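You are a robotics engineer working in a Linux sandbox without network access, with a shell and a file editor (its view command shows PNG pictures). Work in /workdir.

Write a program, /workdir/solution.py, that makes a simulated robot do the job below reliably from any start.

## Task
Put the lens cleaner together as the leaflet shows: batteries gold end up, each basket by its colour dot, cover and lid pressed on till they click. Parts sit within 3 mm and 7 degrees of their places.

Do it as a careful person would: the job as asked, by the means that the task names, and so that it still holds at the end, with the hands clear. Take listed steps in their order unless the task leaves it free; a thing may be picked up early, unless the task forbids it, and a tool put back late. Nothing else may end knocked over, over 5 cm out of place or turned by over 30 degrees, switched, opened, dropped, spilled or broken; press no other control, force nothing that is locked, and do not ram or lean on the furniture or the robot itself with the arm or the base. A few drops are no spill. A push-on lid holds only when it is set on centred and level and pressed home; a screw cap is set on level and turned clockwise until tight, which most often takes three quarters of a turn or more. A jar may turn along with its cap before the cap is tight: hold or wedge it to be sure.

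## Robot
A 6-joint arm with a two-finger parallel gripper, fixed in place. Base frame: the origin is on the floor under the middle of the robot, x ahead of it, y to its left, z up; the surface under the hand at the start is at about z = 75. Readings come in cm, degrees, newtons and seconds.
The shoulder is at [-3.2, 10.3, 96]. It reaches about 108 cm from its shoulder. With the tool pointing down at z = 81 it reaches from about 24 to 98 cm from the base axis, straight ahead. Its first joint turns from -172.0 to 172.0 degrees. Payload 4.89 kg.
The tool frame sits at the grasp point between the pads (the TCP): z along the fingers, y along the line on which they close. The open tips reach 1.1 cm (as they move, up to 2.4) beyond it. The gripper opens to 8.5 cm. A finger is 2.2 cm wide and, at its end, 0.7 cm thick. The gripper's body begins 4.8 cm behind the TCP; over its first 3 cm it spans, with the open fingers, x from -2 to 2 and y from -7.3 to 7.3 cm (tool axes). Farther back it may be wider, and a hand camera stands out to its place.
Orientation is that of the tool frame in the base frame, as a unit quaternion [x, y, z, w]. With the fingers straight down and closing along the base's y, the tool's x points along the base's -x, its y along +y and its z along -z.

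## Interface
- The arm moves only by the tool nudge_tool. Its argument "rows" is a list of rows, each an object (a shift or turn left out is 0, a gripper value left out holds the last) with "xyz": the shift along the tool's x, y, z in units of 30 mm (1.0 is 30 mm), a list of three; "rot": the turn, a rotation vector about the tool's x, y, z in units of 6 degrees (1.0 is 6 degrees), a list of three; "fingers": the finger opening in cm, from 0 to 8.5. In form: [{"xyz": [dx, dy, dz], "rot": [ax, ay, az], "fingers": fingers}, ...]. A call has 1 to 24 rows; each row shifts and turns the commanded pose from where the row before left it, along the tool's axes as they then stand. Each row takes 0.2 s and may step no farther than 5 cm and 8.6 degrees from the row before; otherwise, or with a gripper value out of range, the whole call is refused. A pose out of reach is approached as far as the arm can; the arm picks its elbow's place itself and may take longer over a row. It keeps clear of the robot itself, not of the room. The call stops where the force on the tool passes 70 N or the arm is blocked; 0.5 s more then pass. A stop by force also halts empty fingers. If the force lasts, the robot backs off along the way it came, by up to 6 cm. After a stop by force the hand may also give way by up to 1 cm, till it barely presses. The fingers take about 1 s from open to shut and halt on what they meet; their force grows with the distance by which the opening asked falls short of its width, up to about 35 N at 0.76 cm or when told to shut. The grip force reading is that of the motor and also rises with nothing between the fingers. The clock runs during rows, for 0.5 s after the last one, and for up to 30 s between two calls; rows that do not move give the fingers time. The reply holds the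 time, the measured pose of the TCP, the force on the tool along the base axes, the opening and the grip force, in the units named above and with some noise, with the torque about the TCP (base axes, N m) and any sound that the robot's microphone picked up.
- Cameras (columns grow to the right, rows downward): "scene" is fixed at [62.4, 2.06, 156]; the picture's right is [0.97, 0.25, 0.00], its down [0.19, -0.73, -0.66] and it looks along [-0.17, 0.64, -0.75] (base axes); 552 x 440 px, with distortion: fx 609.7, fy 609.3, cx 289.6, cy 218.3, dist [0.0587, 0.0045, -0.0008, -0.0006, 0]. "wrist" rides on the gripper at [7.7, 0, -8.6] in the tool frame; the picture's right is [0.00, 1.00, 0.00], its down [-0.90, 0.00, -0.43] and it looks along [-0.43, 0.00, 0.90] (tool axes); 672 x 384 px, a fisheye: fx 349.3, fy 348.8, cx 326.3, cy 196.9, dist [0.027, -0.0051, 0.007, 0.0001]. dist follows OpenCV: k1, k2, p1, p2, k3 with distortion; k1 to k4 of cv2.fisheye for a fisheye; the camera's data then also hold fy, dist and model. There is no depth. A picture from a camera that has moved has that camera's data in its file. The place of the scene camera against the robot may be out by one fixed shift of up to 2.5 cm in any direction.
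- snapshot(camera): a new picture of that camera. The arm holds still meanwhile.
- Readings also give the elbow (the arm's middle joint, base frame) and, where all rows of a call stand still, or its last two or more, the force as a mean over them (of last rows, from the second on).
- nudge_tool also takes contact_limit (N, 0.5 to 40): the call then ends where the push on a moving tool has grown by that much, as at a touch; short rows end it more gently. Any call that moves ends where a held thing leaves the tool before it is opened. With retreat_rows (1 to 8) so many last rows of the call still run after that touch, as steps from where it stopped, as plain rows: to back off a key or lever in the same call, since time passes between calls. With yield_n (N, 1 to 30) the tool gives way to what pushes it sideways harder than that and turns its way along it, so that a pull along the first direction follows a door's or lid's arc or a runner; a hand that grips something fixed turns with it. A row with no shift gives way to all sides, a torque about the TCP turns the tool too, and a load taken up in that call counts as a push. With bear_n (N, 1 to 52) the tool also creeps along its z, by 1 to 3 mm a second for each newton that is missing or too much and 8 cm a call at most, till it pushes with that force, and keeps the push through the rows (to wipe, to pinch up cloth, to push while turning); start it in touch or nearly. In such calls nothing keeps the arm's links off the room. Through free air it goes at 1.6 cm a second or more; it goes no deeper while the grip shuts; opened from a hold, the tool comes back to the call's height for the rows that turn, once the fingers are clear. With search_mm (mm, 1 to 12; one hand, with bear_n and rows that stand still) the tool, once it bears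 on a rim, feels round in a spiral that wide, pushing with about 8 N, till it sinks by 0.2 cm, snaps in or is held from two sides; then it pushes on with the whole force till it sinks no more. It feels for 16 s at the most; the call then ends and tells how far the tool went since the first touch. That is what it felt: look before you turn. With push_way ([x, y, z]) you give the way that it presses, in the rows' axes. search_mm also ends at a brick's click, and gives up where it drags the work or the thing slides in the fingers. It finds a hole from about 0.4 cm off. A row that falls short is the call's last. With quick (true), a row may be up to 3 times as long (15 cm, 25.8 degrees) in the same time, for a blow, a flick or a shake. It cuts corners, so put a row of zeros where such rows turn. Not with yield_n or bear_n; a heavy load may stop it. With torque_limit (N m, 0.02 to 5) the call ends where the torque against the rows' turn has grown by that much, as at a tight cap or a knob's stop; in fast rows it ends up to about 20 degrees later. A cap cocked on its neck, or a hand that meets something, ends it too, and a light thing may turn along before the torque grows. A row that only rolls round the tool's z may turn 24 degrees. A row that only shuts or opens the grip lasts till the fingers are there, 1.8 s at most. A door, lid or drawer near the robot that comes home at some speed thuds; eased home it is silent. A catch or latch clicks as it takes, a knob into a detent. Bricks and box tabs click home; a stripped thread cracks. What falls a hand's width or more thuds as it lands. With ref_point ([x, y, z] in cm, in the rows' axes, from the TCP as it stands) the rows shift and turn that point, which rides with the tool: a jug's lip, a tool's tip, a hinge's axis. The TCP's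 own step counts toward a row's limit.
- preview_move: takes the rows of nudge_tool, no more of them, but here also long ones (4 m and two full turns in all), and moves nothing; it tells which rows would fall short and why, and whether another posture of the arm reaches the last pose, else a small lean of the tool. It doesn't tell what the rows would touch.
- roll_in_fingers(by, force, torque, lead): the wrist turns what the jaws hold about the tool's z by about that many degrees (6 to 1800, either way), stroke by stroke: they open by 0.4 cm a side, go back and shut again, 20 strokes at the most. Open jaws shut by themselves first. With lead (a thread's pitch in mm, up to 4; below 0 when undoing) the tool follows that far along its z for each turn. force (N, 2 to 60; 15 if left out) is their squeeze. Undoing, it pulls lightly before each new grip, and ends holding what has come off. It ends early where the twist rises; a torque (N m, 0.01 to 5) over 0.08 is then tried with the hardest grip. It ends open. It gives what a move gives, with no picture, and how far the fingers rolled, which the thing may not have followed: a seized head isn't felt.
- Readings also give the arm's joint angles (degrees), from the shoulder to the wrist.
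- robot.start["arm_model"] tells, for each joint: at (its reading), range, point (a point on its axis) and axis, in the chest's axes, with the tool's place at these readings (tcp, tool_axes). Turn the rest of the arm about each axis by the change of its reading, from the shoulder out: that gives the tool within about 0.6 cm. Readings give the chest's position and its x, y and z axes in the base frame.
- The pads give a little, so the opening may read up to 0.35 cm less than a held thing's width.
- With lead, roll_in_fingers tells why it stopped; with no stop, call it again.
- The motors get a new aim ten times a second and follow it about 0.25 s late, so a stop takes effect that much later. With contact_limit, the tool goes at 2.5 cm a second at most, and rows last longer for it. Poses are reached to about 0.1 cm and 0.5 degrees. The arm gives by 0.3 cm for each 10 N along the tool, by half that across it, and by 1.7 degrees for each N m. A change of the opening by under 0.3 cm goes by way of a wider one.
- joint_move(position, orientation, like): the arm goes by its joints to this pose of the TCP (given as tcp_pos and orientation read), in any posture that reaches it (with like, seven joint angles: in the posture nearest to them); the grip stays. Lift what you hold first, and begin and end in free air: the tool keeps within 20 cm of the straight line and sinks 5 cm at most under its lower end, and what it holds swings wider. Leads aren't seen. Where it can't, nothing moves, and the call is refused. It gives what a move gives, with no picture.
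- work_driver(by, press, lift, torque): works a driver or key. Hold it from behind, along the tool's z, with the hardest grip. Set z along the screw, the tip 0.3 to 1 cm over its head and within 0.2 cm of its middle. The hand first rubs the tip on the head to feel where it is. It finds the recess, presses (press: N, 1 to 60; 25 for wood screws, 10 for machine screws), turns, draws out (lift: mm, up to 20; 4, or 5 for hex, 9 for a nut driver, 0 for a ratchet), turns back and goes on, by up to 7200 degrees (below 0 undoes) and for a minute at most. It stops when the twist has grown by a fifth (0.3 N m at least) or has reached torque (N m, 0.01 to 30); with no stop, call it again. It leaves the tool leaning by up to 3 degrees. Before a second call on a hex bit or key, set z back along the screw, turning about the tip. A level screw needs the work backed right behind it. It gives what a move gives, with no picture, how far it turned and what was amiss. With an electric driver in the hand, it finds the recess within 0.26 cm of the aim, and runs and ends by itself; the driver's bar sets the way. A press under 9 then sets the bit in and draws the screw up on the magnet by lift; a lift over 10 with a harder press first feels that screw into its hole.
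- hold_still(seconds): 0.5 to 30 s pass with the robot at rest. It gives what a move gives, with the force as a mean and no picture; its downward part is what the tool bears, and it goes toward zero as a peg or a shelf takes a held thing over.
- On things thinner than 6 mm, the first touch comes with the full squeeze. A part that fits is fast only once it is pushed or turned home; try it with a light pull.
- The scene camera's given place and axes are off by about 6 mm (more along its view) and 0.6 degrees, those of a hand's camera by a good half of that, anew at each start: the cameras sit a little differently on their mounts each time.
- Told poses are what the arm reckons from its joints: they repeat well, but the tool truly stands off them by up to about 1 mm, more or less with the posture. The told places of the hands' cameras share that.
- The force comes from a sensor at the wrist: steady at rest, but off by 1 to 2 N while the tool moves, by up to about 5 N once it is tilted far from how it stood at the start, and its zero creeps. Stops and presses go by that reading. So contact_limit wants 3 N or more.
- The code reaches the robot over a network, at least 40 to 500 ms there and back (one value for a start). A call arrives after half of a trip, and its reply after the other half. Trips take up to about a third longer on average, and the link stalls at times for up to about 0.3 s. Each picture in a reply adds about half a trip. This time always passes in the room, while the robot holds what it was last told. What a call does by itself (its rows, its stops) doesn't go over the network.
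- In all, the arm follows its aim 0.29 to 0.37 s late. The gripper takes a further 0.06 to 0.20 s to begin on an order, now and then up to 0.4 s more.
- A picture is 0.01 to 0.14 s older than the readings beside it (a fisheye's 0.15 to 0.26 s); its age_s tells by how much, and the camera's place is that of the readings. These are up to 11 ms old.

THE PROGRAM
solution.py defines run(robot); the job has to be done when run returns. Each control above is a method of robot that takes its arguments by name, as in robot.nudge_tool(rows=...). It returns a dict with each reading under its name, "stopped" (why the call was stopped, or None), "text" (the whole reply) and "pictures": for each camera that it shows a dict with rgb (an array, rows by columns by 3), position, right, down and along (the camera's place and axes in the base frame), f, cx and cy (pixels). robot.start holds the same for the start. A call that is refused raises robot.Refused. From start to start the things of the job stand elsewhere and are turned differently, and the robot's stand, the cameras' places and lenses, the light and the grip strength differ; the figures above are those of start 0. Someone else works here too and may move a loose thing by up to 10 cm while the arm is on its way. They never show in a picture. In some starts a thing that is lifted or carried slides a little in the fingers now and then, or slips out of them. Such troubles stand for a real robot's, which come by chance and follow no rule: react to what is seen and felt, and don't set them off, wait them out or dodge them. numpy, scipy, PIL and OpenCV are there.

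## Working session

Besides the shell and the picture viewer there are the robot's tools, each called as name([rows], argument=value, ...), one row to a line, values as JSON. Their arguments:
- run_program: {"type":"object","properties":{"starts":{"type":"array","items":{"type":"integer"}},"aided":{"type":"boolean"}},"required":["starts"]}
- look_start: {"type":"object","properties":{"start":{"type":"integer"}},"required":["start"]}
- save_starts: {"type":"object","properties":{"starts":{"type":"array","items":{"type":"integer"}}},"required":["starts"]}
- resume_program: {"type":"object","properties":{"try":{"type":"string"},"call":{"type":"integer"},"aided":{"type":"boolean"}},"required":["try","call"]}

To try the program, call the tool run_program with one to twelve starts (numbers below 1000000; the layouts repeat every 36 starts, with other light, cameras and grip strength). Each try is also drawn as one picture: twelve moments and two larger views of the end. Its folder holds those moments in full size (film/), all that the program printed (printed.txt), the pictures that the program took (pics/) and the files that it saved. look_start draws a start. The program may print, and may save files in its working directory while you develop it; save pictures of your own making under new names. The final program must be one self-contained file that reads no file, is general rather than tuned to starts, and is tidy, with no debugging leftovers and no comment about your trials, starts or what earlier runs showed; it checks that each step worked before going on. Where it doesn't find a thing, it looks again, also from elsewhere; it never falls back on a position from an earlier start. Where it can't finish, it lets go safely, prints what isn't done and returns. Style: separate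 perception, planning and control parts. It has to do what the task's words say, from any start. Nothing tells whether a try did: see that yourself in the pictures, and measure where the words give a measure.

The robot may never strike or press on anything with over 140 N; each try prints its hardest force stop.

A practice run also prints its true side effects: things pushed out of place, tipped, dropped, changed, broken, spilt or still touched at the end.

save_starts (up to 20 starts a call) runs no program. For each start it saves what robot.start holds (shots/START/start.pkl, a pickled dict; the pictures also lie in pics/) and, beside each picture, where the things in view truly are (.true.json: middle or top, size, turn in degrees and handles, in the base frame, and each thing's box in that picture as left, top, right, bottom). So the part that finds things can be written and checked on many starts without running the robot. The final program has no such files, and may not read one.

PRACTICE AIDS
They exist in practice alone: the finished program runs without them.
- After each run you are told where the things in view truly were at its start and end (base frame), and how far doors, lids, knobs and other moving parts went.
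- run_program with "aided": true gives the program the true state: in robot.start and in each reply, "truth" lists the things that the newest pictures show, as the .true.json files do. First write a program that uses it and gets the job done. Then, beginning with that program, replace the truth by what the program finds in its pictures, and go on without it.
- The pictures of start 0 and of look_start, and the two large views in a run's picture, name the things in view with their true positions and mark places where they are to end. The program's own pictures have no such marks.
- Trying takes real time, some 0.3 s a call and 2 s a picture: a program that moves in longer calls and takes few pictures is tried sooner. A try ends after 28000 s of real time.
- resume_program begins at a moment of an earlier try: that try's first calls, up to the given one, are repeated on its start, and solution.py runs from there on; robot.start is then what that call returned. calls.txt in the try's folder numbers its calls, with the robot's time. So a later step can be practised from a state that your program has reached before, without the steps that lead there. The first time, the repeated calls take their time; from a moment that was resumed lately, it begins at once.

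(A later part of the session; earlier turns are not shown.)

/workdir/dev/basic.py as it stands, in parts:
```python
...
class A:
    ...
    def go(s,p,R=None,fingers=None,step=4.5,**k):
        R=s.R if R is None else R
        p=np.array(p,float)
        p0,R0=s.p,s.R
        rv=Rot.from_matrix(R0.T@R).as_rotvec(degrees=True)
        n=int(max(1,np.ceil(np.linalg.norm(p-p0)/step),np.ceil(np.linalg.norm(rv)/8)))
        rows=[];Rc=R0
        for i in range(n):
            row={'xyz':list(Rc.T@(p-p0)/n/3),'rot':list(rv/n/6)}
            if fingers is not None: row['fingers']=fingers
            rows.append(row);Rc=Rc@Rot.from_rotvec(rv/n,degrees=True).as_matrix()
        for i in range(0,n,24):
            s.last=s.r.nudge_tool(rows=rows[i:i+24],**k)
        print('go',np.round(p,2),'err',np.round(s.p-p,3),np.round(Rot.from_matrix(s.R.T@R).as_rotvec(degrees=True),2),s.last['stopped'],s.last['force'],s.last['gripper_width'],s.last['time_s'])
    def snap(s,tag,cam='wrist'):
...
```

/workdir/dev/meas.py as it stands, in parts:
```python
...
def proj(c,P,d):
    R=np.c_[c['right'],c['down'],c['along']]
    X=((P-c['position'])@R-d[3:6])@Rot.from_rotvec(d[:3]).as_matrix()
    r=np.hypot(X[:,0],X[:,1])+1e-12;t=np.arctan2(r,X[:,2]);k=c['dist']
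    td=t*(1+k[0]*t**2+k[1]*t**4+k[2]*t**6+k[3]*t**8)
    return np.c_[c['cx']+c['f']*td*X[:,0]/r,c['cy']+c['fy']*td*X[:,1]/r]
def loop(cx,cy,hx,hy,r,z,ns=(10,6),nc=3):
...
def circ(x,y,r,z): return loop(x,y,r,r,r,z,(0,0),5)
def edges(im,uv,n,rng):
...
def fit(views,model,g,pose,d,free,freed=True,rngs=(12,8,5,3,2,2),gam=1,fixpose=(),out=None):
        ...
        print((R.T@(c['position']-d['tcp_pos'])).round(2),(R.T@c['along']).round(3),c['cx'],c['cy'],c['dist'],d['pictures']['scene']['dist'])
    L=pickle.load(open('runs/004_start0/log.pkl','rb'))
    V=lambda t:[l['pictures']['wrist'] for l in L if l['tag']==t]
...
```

View /workdir/dev/a.png

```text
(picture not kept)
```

```bash
cd /workdir && cat > dev/t4.py <<'E'
import sys,glob;sys.path.insert(0,'dev')
from meas import *
np.set_printoptions(suppress=True,linewidth=200)
from collections import defaultdict
D=defaultdict(list);ims=[]
for f in sorted(glob.glob('runs/006*/log.pkl')):
    L=pickle.load(open(f,'rb'))
    T=L[0]['truth']
    ims.append(L[1]['pictures']['wrist']['rgb'][235:,100:260])
    for l in L:
        c=l['pictures']['wrist'];hsv=cv2.cvtColor(cv2.GaussianBlur(c['rgb'].astype(np.float32)/255,(0,0),.8),cv2.COLOR_RGB2HSV)
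        for t in T:
            if 'size' not in t: continue
            R=Rot.from_euler('z',t['yaw'],degrees=True).as_matrix();n=t['name']
            pts={'lens cleaner housing':{'deck':[[1.8,0,.8],[0,2.7,.8],[-2,0,0]],'holder':[[4.5,0,2]],'dotr':[[-3.62,-2.7,.8]],'dotb':[[-.62,-2.7,.8]]},'green battery':{'green':[[0,0,-1.2]],'gold':[[0,0,1.3]]} if t['tilt']==0 else {'green':[[0,0,0]]},'rinsing tank':{'tank':[[0,1.3,1.2],[0,-1.3,1.2]],'well':[[1.5,0,1.2]]},'red lens basket':{'red':[[0,0,0],[.5,0,0]]},'blue lens basket':{'blue':[[0,0,0],[0,.5,0]]},'battery cover':{'covtop':[[0,0,1.5]],'covside':[[0,0,-1.2]]},'tank lid':{'lid':[[0,0,.8],[2,0,.8]]},'first lens cleaner parts board':{'board':[[0,0,.4],[3,3,.4]]},'lens cleaner leaflet':{'leaf':[[0,-8,-11],[10,-8,-11]]}}.get(n,{})
            for k,P in pts.items():
                for u,v in proj(c,np.array(P)@R.T+t['centre'],np.zeros(6)).round().astype(int):
                    if 0<=u<672 and 0<=v<240: D[k].append(np.r_[hsv[v,u],hsv[v,u,2]/np.median(hsv[...,2])])
for k,v in D.items():
    v=np.array(v)
    if k in('red','dotr'): v[:,0]=(v[:,0]+180)%360-180
    print(k,len(v),'H',np.percentile(v[:,0],[3,15,50,85,97]).round(),'S',np.percentile(v[:,1],[3,15,50,85,97]).round(2),'V',np.percentile(v[:,2],[3,50,97]).round(2),'Vr',np.percentile(v[:,3],[3,50,97]).round(2))
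cv2.imwrite('dev/a.png',cv2.resize(np.vstack([np.hstack(ims[i:i+4]) for i in (0,4)])[...,::-1],None,fx=2.5,fy=2.5,interpolation=cv2.INTER_CUBIC))
E
python3 dev/t4.py
```

```text
green 87 H [ 43.  63. 133. 148. 176.] S [0.11 0.42 0.56 0.64 0.68] V [0.18 0.35 0.62] Vr [0.51 0.9  1.68]
gold 69 H [ 27.  43.  61. 245. 275.] S [0.07 0.12 0.27 0.61 0.7 ] V [0.27 0.48 0.9 ] Vr [0.72 1.32 2.14]
tank 101 H [ 48. 184. 189. 193. 196.] S [0.22 0.36 0.41 0.47 0.52] V [0.29 0.72 0.96] Vr [0.79 1.96 2.51]
well 49 H [158. 168. 183. 190. 192.] S [0.27 0.36 0.44 0.53 0.56] V [0.15 0.29 0.6 ] Vr [0.46 0.82 1.34]
red 98 H [-2.  0.  4.  7. 10.] S [0.52 0.61 0.68 0.77 0.87] V [0.15 0.33 0.67] Vr [0.48 0.96 1.68]
covtop 34 H [213. 217. 220. 222. 224.] S [0.26 0.32 0.33 0.39 0.44] V [0.29 0.36 0.47] Vr [0.83 1.03 1.3 ]
covside 36 H [ 40. 190. 219. 224. 230.] S [0.03 0.06 0.27 0.35 0.38] V [0.13 0.32 0.41] Vr [0.33 0.84 1.22]
deck 123 H [210. 214. 217. 222. 226.] S [0.09 0.13 0.18 0.24 0.29] V [0.39 0.74 0.98] Vr [1.04 2.04 2.68]
holder 40 H [ 71. 216. 219. 223. 229.] S [0.16 0.19 0.29 0.34 0.39] V [0.21 0.38 0.53] Vr [0.57 1.02 1.65]
dotr 42 H [-142. -126.  -18.   -5.   -3.] S [0.07 0.1  0.24 0.47 0.52] V [0.44 0.63 0.93] Vr [1.28 1.71 2.54]
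dotb 42 H [210. 217. 220. 221. 224.] S [0.17 0.21 0.43 0.66 0.69] V [0.49 0.75 0.99] Vr [1.28 2.05 2.73]
blue 84 H [216. 218. 220. 225. 235.] S [0.31 0.53 0.71 0.84 0.9 ] V [0.17 0.3  0.87] Vr [0.49 0.9  2.39]
lid 72 H [191. 191. 193. 197. 198.] S [0.6  0.63 0.67 0.72 0.74] V [0.35 0.49 0.69] Vr [0.94 1.36 1.68]
board 54 H [ 34.  36.  43. 134. 206.] S [0.03 0.08 0.16 0.21 0.68] V [0.26 0.54 0.73] Vr [0.66 1.44 1.84]
```

View /workdir/dev/a.png

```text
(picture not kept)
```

```bash
cd /workdir && cat > dev/t5.py <<'E'
import sys;sys.path.insert(0,'dev')
from meas import *
np.set_printoptions(suppress=True,linewidth=200)
L=pickle.load(open('runs/004_start0/log.pkl','rb'))
d=np.r_[np.radians([-.25,-.17,.55]),.035,.01,-.35]
M=Rot.from_euler('ZXY',[90.05,-25.5,.07],degrees=True).as_matrix()
for l in [L[0],L[2]]+L[-5:-1]:
    c=dict(l['pictures']['wrist']);c['position']=np.array([7.66,-.045,-8.59]);c['right'],c['down'],c['along']=M.T
    w=l['last']['gripper_width'];tip=1.1+np.sqrt(5.75**2-(3.7-(8.5-w)/2)**2)-4.4
    im=c['rgb'].astype(float);out=[]
    for s in(1,-1):
        def pts(x):
            a,b,z0,z1=x;u=np.linspace(.1,.9,12);v=np.linspace(.25,.75,4)
            P=np.r_[np.c_[a+0*u,z0+(z1-z0)*u],np.c_[b+0*u,z0+(z1-z0)*u],np.c_[a+(b-a)*v,z0+0*v],np.c_[a+(b-a)*v,z1+0*v]]
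            return np.c_[np.full(len(P),1.1),s*(P[:,0]+w/2),P[:,1]+tip],np.array([[0,0,1]]*24+[[0,1,0]]*8)
        x=np.array([.12,.72,-3.75,0])
        for rng in(7,4,2):
            P,T=pts(x);uv=proj(c,P,d);t=proj(c,P+.01*T,d)-uv;n=np.c_[t[:,1],-t[:,0]];n/=np.linalg.norm(n,axis=1)[:,None]
            q,_=edges(im,uv,n,rng);r=least_squares(lambda x:((proj(c,pts(x)[0],d)-q)*n).sum(1),x,loss='soft_l1',f_scale=.3);x=r.x
        out.append(x.round(3))
    print(w,round(tip,2),*out,np.median(abs(r.fun)).round(2))
V=lambda *t:[l['pictures']['wrist'] for l in L if l['tag'] in t]
B=lambda g:[(circ(0,0,g['r'],g['z']),'t'),(circ(0,0,g['ri'],g['z']),'t'),(circ(0,0,g['r0'],0),'b')]
for p in([39.95,64,75.8],[45.55,66.2,75.8]): fit(V('baskets')+(V('tank') if p[0]<41 else []),B,dict(r=1.25,ri=1.05,r0=1.2,z=2.8),np.r_[p,0,0,0],d,['r','ri','r0','z'],False,rngs=(4,3,2,2),fixpose=(3,4,5))
X=lambda g:[(loop(0,0,g['hx'],g['hy'],g['r'],g['z']/2),'t'),(loop(0,0,g['hx'],g['hy'],g['r'],-g['z']/2),'b')]
fit(V('lid')+V('leaf')[1:],X,dict(hx=3.45,hy=2.05,r=.4,z=1.65),np.r_[50.15,75.4,76.5,(Rot.from_rotvec([-.15,.1,0])*Rot.from_euler('z',-73,degrees=True)).as_rotvec()],d,['hx','hy','r','z'],False)
fit(V('cov')+V('leaf')[:2],X,dict(hx=1.4,hy=2.35,r=.3,z=3.15),np.r_[75.55,47.3,77.2,(Rot.from_rotvec([-.17,.17,0])*Rot.from_euler('z',115,degrees=True)).as_rotvec()],d,['hx','hy','r','z'],False)
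E
python3 dev/t5.py
python3 - <<'E'
import sys,pickle;sys.path.insert(0,'/workdir/dev')
from meas import *
rows=[]
for s,nm in((4,'blue lens basket'),(14,'blue lens basket'),(29,'red lens basket'),(10,'green battery')):
    L=pickle.load(open(f'/workdir/runs/006_start{s}/log.pkl','rb'))
    t=[t for t in L[0]['truth'] if t['name']==nm and t['tilt']>80][0];r=[]
    for l in L:
        c=l['pictures']['wrist'];u=proj(c,np.array([t['centre']]),np.zeros(6))[0]
        r.append(cv2.resize(cv2.getRectSubPix(c['rgb'],(64,64),tuple(u)),None,fx=3.5,fy=3.5,interpolation=cv2.INTER_CUBIC))
    rows.append(np.hstack(r))
cv2.imwrite('/workdir/dev/a.png',np.vstack(rows)[...,::-1])
E
```

```text
8.51 1.1 [ 0.135  0.647 -3.711 -0.341] [ 0.186  0.706 -3.682 -0.265] 0.04
8.51 1.1 [ 0.136  0.65  -3.703 -0.339] [ 0.186  0.703 -3.675 -0.09 ] 0.06
6.04 1.89 [ 0.123  0.64  -3.719 -0.311] [ 0.166  0.687 -3.688  0.023] 0.07
4.03 2.26 [ 0.131  0.646 -3.718 -0.291] [ 0.172  0.689 -3.704 -0.301] 0.04
2.05 2.43 [ 0.124  0.641 -3.7   -0.315] [ 0.163  0.678 -3.707 -0.273] 0.08
0.0 2.42 [ 0.052  0.555 -3.726 -0.304] [ 0.088  0.589 -3.718 -0.294] 0.11
med 0.231 pose [40.022 64.007 75.802] [-0. -0.  0.] d [-0.25 -0.17  0.55] [ 0.035  0.01  -0.35 ] {'r': 1.252, 'ri': 1.064, 'r0': 1.221, 'z': 2.74}
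med 0.293 pose [45.655 66.197 75.811] [-0. -0.  0.] d [-0.25 -0.17  0.55] [ 0.035  0.01  -0.35 ] {'r': 1.154, 'ri': 1.154, 'r0': 1.296, 'z': 2.78}
med 0.247 pose [50.248 75.355 76.665] [-12.73   1.25 -73.16] d [-0.25  -0.17   0.549] [ 0.035  0.01  -0.35 ] {'hx': 3.43, 'hy': 2.035, 'r': 0.428, 'z': 1.595}
med 0.202 pose [75.63  47.233 76.96 ] [ 16.15   4.05 114.25] d [-0.25 -0.17  0.55] [ 0.035  0.01  -0.35 ] {'hx': 1.404, 'hy': 2.38, 'r': 0.463, 'z': 3.127}
```

View /workdir/dev/a.png

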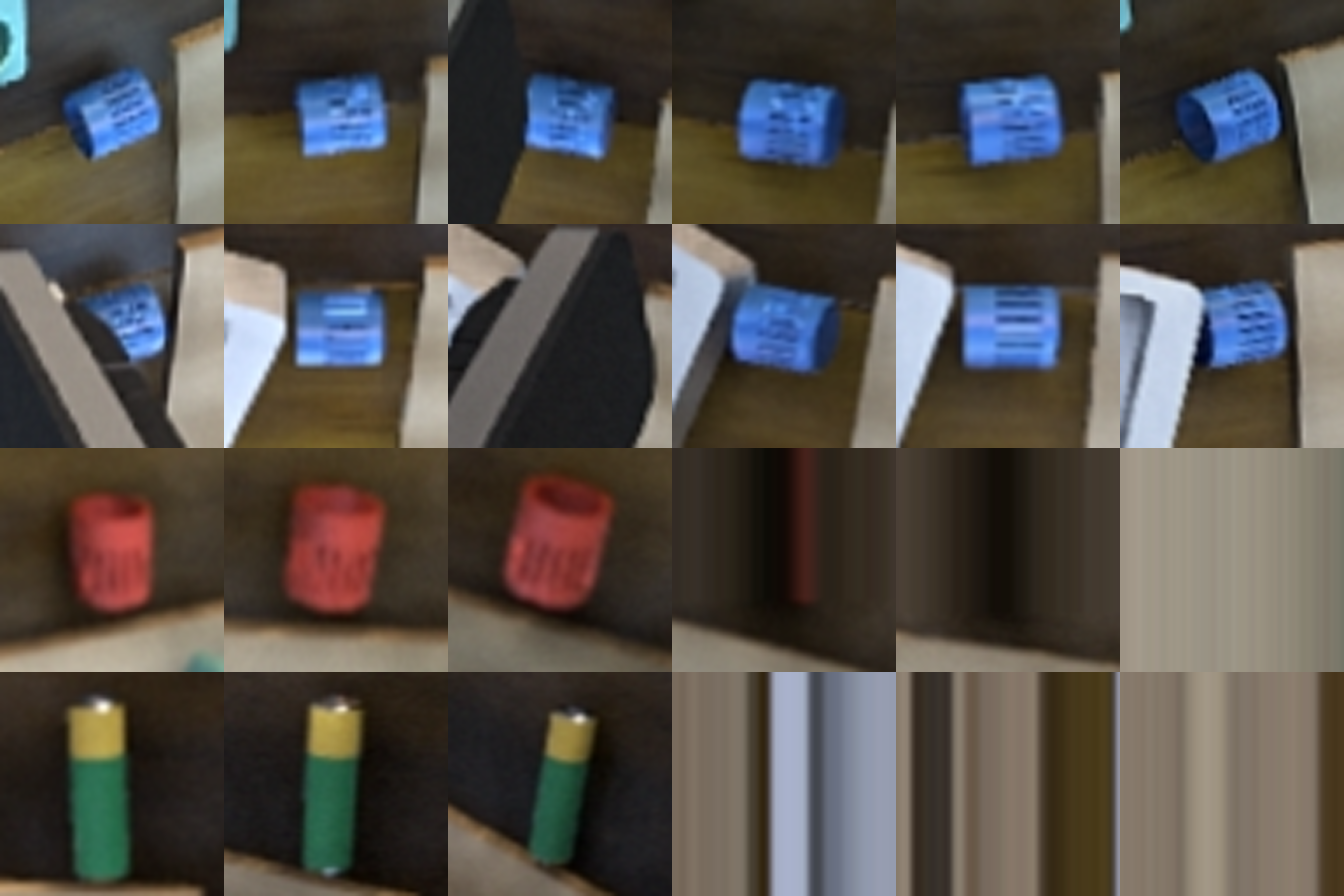

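```bash
mkdir -p /workdir/src && cd /workdir/src && cat > 00_geometry.py <<'E'
"""Puts the lens cleaner together: batteries, cover, tank, baskets, lid.

Lengths are in cm and angles in degrees; a pose is a 4 x 4 matrix.
The file has five parts: geometry, shapes, perception, planning and control.
"""
import itertools
from dataclasses import dataclass, field
from functools import cached_property, lru_cache

import cv2
import numpy as np
from scipy import ndimage
from scipy.spatial.transform import Rotation

# =============================================================================
# Geometry
# =============================================================================

X, Y, Z = np.eye(3)


def pose(rotation=np.eye(3), position=(0, 0, 0)):
    result = np.eye(4)
    result[:3, :3], result[:3, 3] = rotation, position
    return result


def inverse(frame):
    return pose(frame[:3, :3].T, -frame[:3, :3].T @ frame[:3, 3])


def apply(frame, points):
    return np.asarray(points) @ frame[:3, :3].T + frame[:3, 3]


def shifted(frame, by):
    return pose(frame[:3, :3], frame[:3, 3] + by)


def turn(vector):
    """Rotation matrix of a rotation vector."""
    return Rotation.from_rotvec(vector, degrees=True).as_matrix()


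def turn_vector(rotation):
    return Rotation.from_matrix(rotation).as_rotvec(degrees=True)


def stepped(frame, step):
    """The pose shifted by step[:3] and turned about its own origin by step[3:]."""
    return pose(turn(step[3:]) @ frame[:3, :3], frame[:3, 3] + step[:3])


def step_between(start, end):
    return np.r_[end[:3, 3] - start[:3, 3], turn_vector(end[:3, :3] @ start[:3, :3].T)]


def norm(vectors):
    return np.sqrt(np.square(vectors).sum(axis=-1))


def unit(vectors):
    return vectors / (norm(vectors)[..., None] + 1e-12)


def angle(first, second):
    return np.degrees(np.arccos(np.clip(unit(first) @ unit(second), -1, 1)))


def turn_onto(source, target):
    """The smallest rotation that takes one direction onto another."""
    return turn(unit(np.cross(source, target)) * angle(source, target))


def heading(vector):
    return np.degrees(np.arctan2(vector[1], vector[0]))


def wrapped(degrees):
    return (degrees + 180) % 360 - 180


@dataclass(frozen=True)
class Prism:
    """An upright prism over a rounded rectangle; a cylinder where radius = half_x = half_y."""
    half_x: float
    half_y: float
    radius: float
    bottom: float
    top: float
    x: float = 0.0
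    y: float = 0.0

    @cached_property
    def middle(self):
        return np.array([self.x, self.y, (self.bottom + self.top) / 2])

    @cached_property
    def half(self):
        return np.array([self.half_x, self.half_y, (self.top - self.bottom) / 2])

    def ring(self, height, spacing):
        """Points round the prism at one height, and their outward normals."""
        def spread(length):
            count = max(1, round(length / spacing)) if length > 1e-6 else 0
            return (np.arange(count) + 0.5) / max(count, 1)

        corners = np.array([[1, 1, 0], [-1, 1, 0], [-1, -1, 0], [1, -1, 0]]) * (self.half - self.radius)
        core, bearings = [], []
        for quarter, (corner, following) in enumerate(zip(corners, np.roll(corners, -1, axis=0))):
            for share in spread(self.radius * np.pi / 2):
                core.append(corner)
                bearings.append((quarter + share) * np.pi / 2)
            for share in spread(norm(following - corner)):
                core.append(corner + share * (following - corner))
                bearings.append((quarter + 1) * np.pi / 2)
        normals = np.outer(np.cos(bearings), X) + np.outer(np.sin(bearings), Y)
        return np.array(core) + self.radius * normals + [self.x, self.y, height], normals

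    def distance(self, points):
        """Signed distance of points from the surface."""
        out = np.abs(points - self.middle) - self.half
        a, b, up = out[..., 0] + self.radius, out[..., 1] + self.radius, out[..., 2]
        side = np.hypot(a.clip(0), b.clip(0)) + np.maximum(a, b).clip(max=0) - self.radius
        return np.hypot(side.clip(0), up.clip(0)) + np.maximum(side, up).clip(max=0)


def cylinder(radius, bottom, top, x=0.0, y=0.0):
    return Prism(radius, radius, radius, bottom, top, x, y)


E
cat > 10_shapes.py <<'E'
# =============================================================================
# Shapes of the kit and of the hand
# =============================================================================

TABLE_Z = 75.0


@dataclass(eq=False)
class Shape:
    """A rigid thing, with its z axis up as it stands in the finished cleaner."""
    name: str
    colour: str
    solids: list
    hollows: list = field(default_factory=list)   # (prism, +1 if open upward or -1 if downward)
    dots: list = field(default_factory=list)      # (prism, colour), painted on the top
    band: tuple = None                            # (height where it begins, colour), round the side
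    spacing: float = 0.3

    @property
    def body(self):
        return self.solids[0]

    @property
    def is_round(self):
        return self.body.half_x == self.body.half_y == self.body.radius

    @cached_property
    def edges(self):
        """Samples of the sharp edges: place, the normals of both faces, side height, hollow."""
        rings = []

        def add(prism, height, cap, outer=False, hollow=-1):
            points, normals = prism.ring(height, min(self.spacing, prism.half_x * 0.6))
            first = np.tile(cap * Z, (len(points), 1)) if cap else normals
            rings.append(np.column_stack([
                points, np.cross(Z, normals), first, normals if outer else first,
                np.tile([outer * 2 * prism.half[2], hollow, prism in self.solids[1:]], (len(points), 1))]))

        for solid in self.solids:
            add(solid, solid.top, 1, outer=True)
            add(solid, solid.bottom, -1, outer=True)
        for index, (hollow, way) in enumerate(self.hollows):
            floor, mouth = (hollow.bottom, hollow.top)[::way]
            add(hollow, mouth, way)
            add(hollow, floor, way, hollow=index)
        for dot, _ in self.dots:
            add(dot, dot.top, 1)
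        if self.band:
            add(self.body, self.band[0], 0)
        return np.vstack(rings)

    @cached_property
    def contours(self):
        return [solid.ring(0.0, 0.1)[0] for solid in self.solids]

    @cached_property
    def paint(self):
        """Samples of the surface: places, normals and the colour that each should show."""
        body = self.body
        heights = body.middle[2] + body.half[2] * np.array([-0.75, -0.4, 0.0, 0.55, 0.75])
        patches = [body.ring(height, 2.5 * self.spacing) for height in heights]
        for (height, way), scale in itertools.product([(body.top, 1), (body.bottom, -1)], [0.85, 0.65, 0.3]):
            points = body.ring(height, 2.5 * self.spacing / scale)[0] * [scale, scale, 1]
            if not self.band:
                patches.append((points, np.tile(way * Z, (len(points), 1))))
        points, normals = map(np.vstack, zip(*patches))
        colours = np.full(len(points), self.colour, dtype=object)
        if self.band:
            colours[points[:, 2] > self.band[0]] = self.band[1]
        return points, normals, colours

    @cached_property
    def hull(self):
        """Points all over the outside of the body, for keeping it clear of other things."""
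        heights = np.linspace(self.body.bottom, self.body.top, 4)
        return np.vstack([self.body.ring(height, 0.7)[0] for height in heights])


DECK_Z, POCKET_X, HOLDER_X, HOLE_Y, WELL_X = 2.8, -2.12, 3.77, 0.95, 1.5

HOUSING = Shape(
    "housing", "white",
    [Prism(6.1, 3.5, 0.72, 0.22, DECK_Z), Prism(1.1, 2.05, 0.3, DECK_Z, 4.0, HOLDER_X)],
    hollows=[(Prism(3.25, 1.85, 0.0, 2.0, DECK_Z, POCKET_X), 1)]
    + [(cylinder(0.78, 0.6, 4.0, HOLDER_X, y), 1) for y in (-HOLE_Y, HOLE_Y)],
    dots=[(cylinder(0.4, DECK_Z, DECK_Z, POCKET_X - WELL_X, -2.7), "red"),
          (cylinder(0.4, DECK_Z, DECK_Z, POCKET_X + WELL_X, -2.7), "blue")],
    spacing=0.45)
BATTERY = Shape("battery", "green", [cylinder(0.7, -2.5, 2.38)], band=(0.95, "gold"), spacing=0.22)
COVER = Shape("battery cover", "slate", [Prism(1.4, 2.35, 0.42, -1.575, 1.575)],
              hollows=[(Prism(1.17, 2.12, 0.2, -1.575, 1.375), -1)])
TANK = Shape("rinsing tank", "mint", [Prism(3.2, 1.8, 0.4, -1.2, 1.2)],
             hollows=[(cylinder(1.32, -0.9, 1.2, x), 1) for x in (-WELL_X, WELL_X)])
LID = Shape("tank lid", "teal", [Prism(3.45, 2.05, 0.42, -0.825, 0.825)],
            hollows=[(Prism(3.25, 1.85, 0.2, -0.825, 0.625), -1)])
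BASKETS = {colour: Shape(colour + " basket", colour, [cylinder(1.24, -1.4, 1.4)],
                         hollows=[(cylinder(1.05, -1.2, 1.4), 1)], spacing=0.25)
           for colour in ("red", "blue")}
SLOTS_Z = -0.7   # a basket's wall is slotted at this height and plain at the opposite one
BOARDS = [Shape("wide board", "wood", [Prism(7.0, 9.5, 0.0, -0.4, 0.4)], spacing=0.9),
          Shape("ringed board", "wood", [Prism(6.0, 9.5, 0.0, -0.4, 0.4)]
                + [cylinder(1.15, 0.4, 1.4, x, -4.5) for x in (-2.7, 2.7)], spacing=0.9)]
PARTS = [BATTERY, BATTERY, COVER, TANK, BASKETS["red"], BASKETS["blue"], LID]

FULL_OPENING = 8.5


def tip_reach(opening):
    """How far the finger tips stand beyond the TCP; the linkage swings them out as they close."""
    return np.sqrt(5.75 ** 2 - (3.7 - (FULL_OPENING - opening) / 2) ** 2) - 3.3


def finger_boxes(opening):
    """Pads, finger backs and linkages in the tool frame."""
    tip, inner = tip_reach(opening), opening / 2
    spans = [(1.1, inner, inner + 0.72, tip - 3.75, tip),
             (0.75, inner + 0.7, inner + 1.5, tip - 4.5, tip - 1.0),
             (1.45, inner + 0.1, inner + 3.4, tip - 5.6, tip - 3.75),
             (2.0, min(inner, 2.0), min(inner + 5.4, 7.3), -7.8, tip - 5.2)]
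    return [Prism(half_x, (far - near) / 2, 0.0, back, front, 0.0, side * (near + far) / 2)
            for half_x, near, far, back, front in spans for side in (-1, 1)]


def finger_strips(opening):
    """Edge samples (places, tangents) of the light strip on each finger, in the tool frame."""
    along, across = np.linspace(-3.45, -0.6, 12), np.linspace(0.27, 0.55, 5)
    samples = [(y, z, Z) for y in (0.16, 0.67) for z in along] + [(y, -3.695, Y) for y in across]
    samples += [(y, -0.3, Y) for y in across[::2]]
    points = [(1.1, side * (opening / 2 + y), tip_reach(opening) + z) for side in (-1, 1) for y, z, _ in samples]
    return np.array(points), np.array([tangent for _, _, tangent in samples] * 2)


@dataclass(eq=False)
class Thing:
    shape: Shape
    pose: np.ndarray

    @property
    def position(self):
        return self.pose[:3, 3]

    @property
    def lowest(self):
        return apply(self.pose, self.shape.hull)[:, 2].min()

    def distance(self, points):
        local = apply(inverse(self.pose), points)
        return np.min([solid.distance(local) for solid in self.shape.solids], axis=0)


E
cat > 20_views.py <<'E'
# =============================================================================
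# Perception: pictures
# =============================================================================

# Ranges of hue, of saturation, and of brightness over the picture's median brightness.
SURE_COLOURS = {
    "red": ((345, 375), (0.5, 1.0), (0.25, 9)),
    "blue": ((208, 245), (0.48, 1.0), (0.25, 9)),
    "green": ((90, 165), (0.4, 1.0), (0.2, 9)),
    "mint": ((140, 202), (0.2, 0.57), (0.4, 9)),
    "teal": ((155, 205), (0.52, 1.0), (0.3, 9)),
    "slate": ((200, 260), (0.12, 0.52), (0.3, 1.7)),
    "white": ((195, 270), (0.03, 0.36), (1.3, 9)),
    "wood": ((10, 70), (0.04, 0.42), (0.95, 2.3)),
    "table": ((12, 75), (0.33, 1.0), (0.0, 9)),
}
POSSIBLE_COLOURS = {
    "red": ((335, 380), (0.35, 1.0), (0.1, 9)),
    "blue": ((205, 255), (0.38, 1.0), (0.1, 9)),
    "green": ((80, 175), (0.28, 1.0), (0.1, 9)),
    "gold": ((28, 65), (0.3, 1.0), (0.4, 9)),
    "mint": ((100, 207), (0.1, 0.7), (0.2, 9)),
    "teal": ((130, 210), (0.25, 1.0), (0.1, 9)),
    "slate": ((75, 370), (0.0, 0.58), (0.1, 2.2)),
    "white": ((0, 360), (0.0, 0.38), (0.55, 9)),
    "wood": ((0, 360), (0.0, 0.45), (0.7, 9)),
}


class Mount:
    """How the hand camera truly sits against its told place."""

    def __init__(self):
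        self.correction = np.eye(4)


class View:
    """One picture with its camera, and for the hand camera the state of the hand."""

    def __init__(self, picture, mount=None, tool=None, opening=None):
        self.rgb = np.asarray(picture["rgb"], np.float32) / 255
        axes = np.column_stack([picture["right"], picture["down"], picture["along"]])
        self.told = pose(Rotation.from_matrix(axes).as_matrix(), picture["position"])
        self.focal = np.array([picture["f"], picture.get("fy", picture["f"])])
        self.centre = np.array([picture["cx"], picture["cy"]])
        self.distortion = np.asarray(picture.get("dist", np.zeros(5)), float)
        self.fisheye = picture.get("model") == "fisheye"
        self.mount, self.tool, self.opening = mount or Mount(), tool, opening
        self.masks = {}

    @property
    def camera(self):
        return self.told @ self.mount.correction

    @property
    def eye(self):
        return self.camera[:3, 3]

    def project(self, points):
        local = apply(inverse(self.camera), points)
        k = self.distortion
        if self.fisheye:
            off_axis = np.hypot(local[..., 0], local[..., 1]) + 1e-9
            theta = np.arctan2(off_axis, local[..., 2])
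            t = theta * theta
            scale = theta * (1 + t * (k[0] + t * (k[1] + t * (k[2] + t * k[3])))) / off_axis
        else:
            depth = local[..., 2].clip(1e-3)
            t = (local[..., 0] ** 2 + local[..., 1] ** 2) / depth ** 2
            scale = (1 + t * (k[0] + t * k[1])) / depth
        return local[..., :2] * scale[..., None] * self.focal + self.centre

    def inside(self, pixels, border=2):
        height, width = self.rgb.shape[:2]
        u, v = pixels[..., 0], pixels[..., 1]
        return (u >= border) & (v >= border) & (u < width - 1 - border) & (v < height - 1 - border)

    @cached_property
    def light(self):
        """Values about proportional to the light, in which blur leaves an edge where it is."""
        return cv2.GaussianBlur(self.rgb ** 1.8, (0, 0), 0.6)

    @cached_property
    def hsv(self):
        hue, saturation, value = cv2.split(cv2.cvtColor(cv2.GaussianBlur(self.rgb, (0, 0), 0.8), cv2.COLOR_RGB2HSV))
        return hue, saturation, value / max(np.median(value), 0.05)

    def mask(self, ranges):
        if ranges not in self.masks:
            (first, last), (palest, richest), (darkest, brightest) = ranges
            hue, saturation, value = self.hsv
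            self.masks[ranges] = (((hue - first) % 360 <= last - first) & (saturation >= palest)
                                  & (saturation <= richest) & (value >= darkest) & (value <= brightest))
        return self.masks[ranges]

    @cached_property
    def hand(self):
        """The boxes of the hand, as (pose, prism)."""
        return [] if self.tool is None else [(self.tool, box) for box in finger_boxes(self.opening)]

    def silhouette(self, boxes, margin):
        """The pixels that these (pose, prism) cover, each grown by a margin."""
        covered = np.zeros(self.rgb.shape[:2], np.uint8)
        lattice = np.array(list(itertools.product(np.linspace(-1, 1, 5), repeat=3)))
        for frame, box in boxes:
            pixels = self.project(apply(frame, box.middle + lattice * (box.half + margin)))
            cv2.fillConvexPoly(covered, cv2.convexHull(pixels.round().astype(np.int32)), 1)
        return covered > 0

    def hidden(self, points, boxes, margin=0.1):
        """Which points lie behind one of these (pose, prism)."""
        if not boxes:
            return np.zeros(len(points), bool)
        axes = np.array([frame[:3, :3] for frame, _ in boxes])
        middles = np.array([apply(frame, box.middle) for frame, box in boxes])
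        halves = np.array([box.half + margin for _, box in boxes])[:, None]
        origins = (self.eye - middles)[:, None] @ axes
        rays = (points - self.eye) @ axes + 1e-9
        near, far = (-halves - origins) / rays, (halves - origins) / rays
        enter, leave = np.minimum(near, far).max(axis=2), np.maximum(near, far).min(axis=2)
        return ((enter < leave) & (enter < 1) & (leave > 0)).any(axis=0)


def lookup(image, pixels):
    """Values of an image at the nearest pixels."""
    columns = np.rint(pixels[..., 0]).astype(int).clip(0, image.shape[1] - 1)
    rows = np.rint(pixels[..., 1]).astype(int).clip(0, image.shape[0] - 1)
    return image[rows, columns]


def interpolate(image, pixels):
    """Values of an image at a two-dimensional array of places between pixels."""
    return cv2.remap(image, pixels.astype(np.float32), None, cv2.INTER_CUBIC, borderMode=cv2.BORDER_REPLICATE)


def boxes_of(things):
    return [(thing.pose, solid) for thing in things for solid in thing.shape.solids]


E
cat > 21_fit.py <<'E'
# =============================================================================
# Perception: fitting shapes to the edges in pictures
# =============================================================================

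COARSE, NEAR, FINE = (12, 7, 4, 2.5), (7, 4, 2.5), (3, 2.5)   # search lengths in pixels, pass by pass
EDGE_NOISE = 0.8                                               # pixels


@dataclass
class Matches:
    """For each sample of a model's edges, the picture's edges that lie near it."""
    points: np.ndarray
    gains: np.ndarray       # pixels across the edge for each cm that the point moves
    offsets: np.ndarray     # pixels from the sample to each candidate edge
    strengths: np.ndarray   # 0 to 1 for each candidate edge

    def jacobian(self, origin):
        return np.hstack([self.gains, np.radians(np.cross(self.points - origin, self.gains))])

    @property
    def hits(self):
        return (self.strengths * np.exp(-0.5 * np.square(self.offsets / 0.9))).max(axis=1)

    @staticmethod
    def joined(several):
        return Matches(*(np.vstack([getattr(one, name) for one in several])
                         for name in ("points", "gains", "offsets", "strengths")))


def visible_edges(view, thing, screens):
    """Places and tangents of the edge samples that a view should show, and which form the outline."""
    shape = thing.shape
    eye = apply(inverse(thing.pose), view.eye)
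    points, tangents, cap, side = (shape.edges[:, column:column + 3] for column in (0, 3, 6, 9))
    side_height, hollow_index, raised = shape.edges[:, 12:].T
    sight = unit(eye - points)
    cap_facing, side_facing = (cap * sight).sum(axis=1), (side * sight).sum(axis=1)
    pixels_per_cm = view.focal[0] / norm(eye)
    outline = (side_height > 0) & (cap_facing * side_facing < 0)
    crease = (np.minimum(side_facing * side_height, cap_facing * 2 * shape.body.half[:2].min()) * pixels_per_cm > 3)
    shown = np.where(side_height > 0, outline | crease, cap_facing > 0.35)
    for index, (hollow, _) in enumerate(shape.hollows):
        floor = hollow_index == index
        at_mouth = points[floor] + sight[floor] * (2 * hollow.half[2] / np.abs(sight[floor, 2:]).clip(1e-3))
        at_mouth[:, 2] = hollow.middle[2]
        shown[floor] &= hollow.distance(at_mouth) < -min(3 / pixels_per_cm, 0.9 * hollow.half[2])
    groups = [(points[shown], tangents[shown], (outline & (raised == 0))[shown])]
    for solid, contour in zip(shape.solids, shape.contours):
        toward, rays = (solid.middle - eye)[:2], (contour - eye)[:, :2]
        if solid.distance(np.r_[eye[:2], solid.middle[2]]) > 0.5:
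            bearings = np.arctan2(rays @ [-toward[1], toward[0]], rays @ toward)
            count = max(1, round(2 * solid.half[2] / shape.spacing * norm(toward) / norm(eye)))
            heights = solid.bottom + 2 * solid.half[2] * (np.arange(count) + 0.5) / count
            groups += [(contour[extreme] + np.outer(heights, Z), np.tile(Z, (count, 1)),
                        np.full(count, solid is shape.body)) for extreme in (bearings.argmin(), bearings.argmax())]
    local, tangents, outline = map(np.concatenate, zip(*groups))
    points = apply(thing.pose, local)
    clear = view.inside(view.project(points), 4) & ~view.hidden(points, view.hand + screens)
    for solid in shape.solids[1:]:
        clear &= (solid.distance(local) < 0.05) | ~view.hidden(points, [(thing.pose, solid)])
    return points[clear], tangents[clear] @ thing.pose[:3, :3].T, outline[clear]


def match_edges(view, points, tangents, reach, favour=None):
    """Looks across each sample for the picture's four best edges within reach."""
    if not len(points):
        return Matches(*(np.zeros((0, columns)) for columns in (3, 3, 4, 4)))
    probes = view.project(points + 0.01 * np.vstack([np.zeros(3), np.eye(3)])[:, None])
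    pixels, derivative = probes[0], (probes[1:] - probes[0]) / 0.01
    along = unit(np.einsum("kni,nk->ni", derivative, tangents))
    across = along[:, ::-1] * [1, -1]
    steps = np.arange(-reach - 1.5, reach + 1.6, 0.5)
    lines = pixels[:, None] + steps[:, None] * across[:, None]
    profile = sum(interpolate(view.light, lines + side * along[:, None]) for side in (-0.7, 0.7)) / 2
    slope = norm(profile[:, 4:] + profile[:, 3:-1] - profile[:, 1:-3] - profile[:, :-4]) / 3
    before, here, after = slope[:, :-2], slope[:, 1:-1], slope[:, 2:]
    contrast = here / (profile[:, 3:-3].mean(axis=2) + 0.01) ** 0.7
    strengths = ((here >= before) & (here > after)) * contrast ** 2 / (contrast ** 2 + 0.04 ** 2)
    offsets = steps[3:-3] + (0.25 * (before - after) / (before - 2 * here + after).clip(max=-1e-9)).clip(-0.3, 0.3)
    if favour:
        strengths = strengths * favour(lines[:, 3:-3], across)
    best = np.argsort(-strengths, axis=1)[:, :4]
    return Matches(points, np.einsum("kni,ni->nk", derivative, across),
                   np.take_along_axis(offsets, best, 1), np.take_along_axis(strengths, best, 1))


def match_thing(view, thing, screens, reach):
    """Matches a thing's edges; a wide search favours outlines with its colour on the inner side only."""
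    points, tangents, outline = visible_edges(view, thing, screens)

    def favour(lines, across):
        own = view.mask(POSSIBLE_COLOURS[thing.shape.colour])
        away = lines[:, lines.shape[1] // 2] - view.project(apply(thing.pose, thing.shape.body.middle))
        outward = 2.5 * (across * np.sign((away * across).sum(axis=1, keepdims=True)))[:, None]
        border = lookup(own, lines - outward) & ~lookup(own, lines + outward)
        return np.where(outline[:, None], np.where(border, 1.0, 0.3), 0.5)

    return match_edges(view, points, tangents, reach, favour if reach > 3.5 else None)


def solve_matches(matches, jacobian, reach, slack, drift):
    """The step that lays the samples on edges, held to a prior that lies at -drift with spread slack."""
    step = np.zeros(jacobian.shape[1])
    stiffness = np.diag(np.asarray(slack, float) ** -2) if np.ndim(slack) == 1 else np.linalg.inv(slack @ slack.T)
    for spread in np.geomspace(max(0.6 * reach, 1.0), max(0.2 * reach, 0.6), 6):
        misses = matches.offsets - (jacobian @ step)[:, None]
        shares = matches.strengths ** 2 * np.exp(-0.5 * np.square(misses / spread))
        shares /= shares.sum(axis=1, keepdims=True) + 0.12
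        trust = 1 / max(spread, EDGE_NOISE) ** 2
        normal = trust * (jacobian.T * shares.sum(axis=1)) @ jacobian + stiffness
        step += np.linalg.solve(normal, trust * jacobian.T @ (shares * misses).sum(axis=1) - stiffness @ (drift + step))
    return step


def fit(views, thing, screens, slack, passes=COARSE, prior=None):
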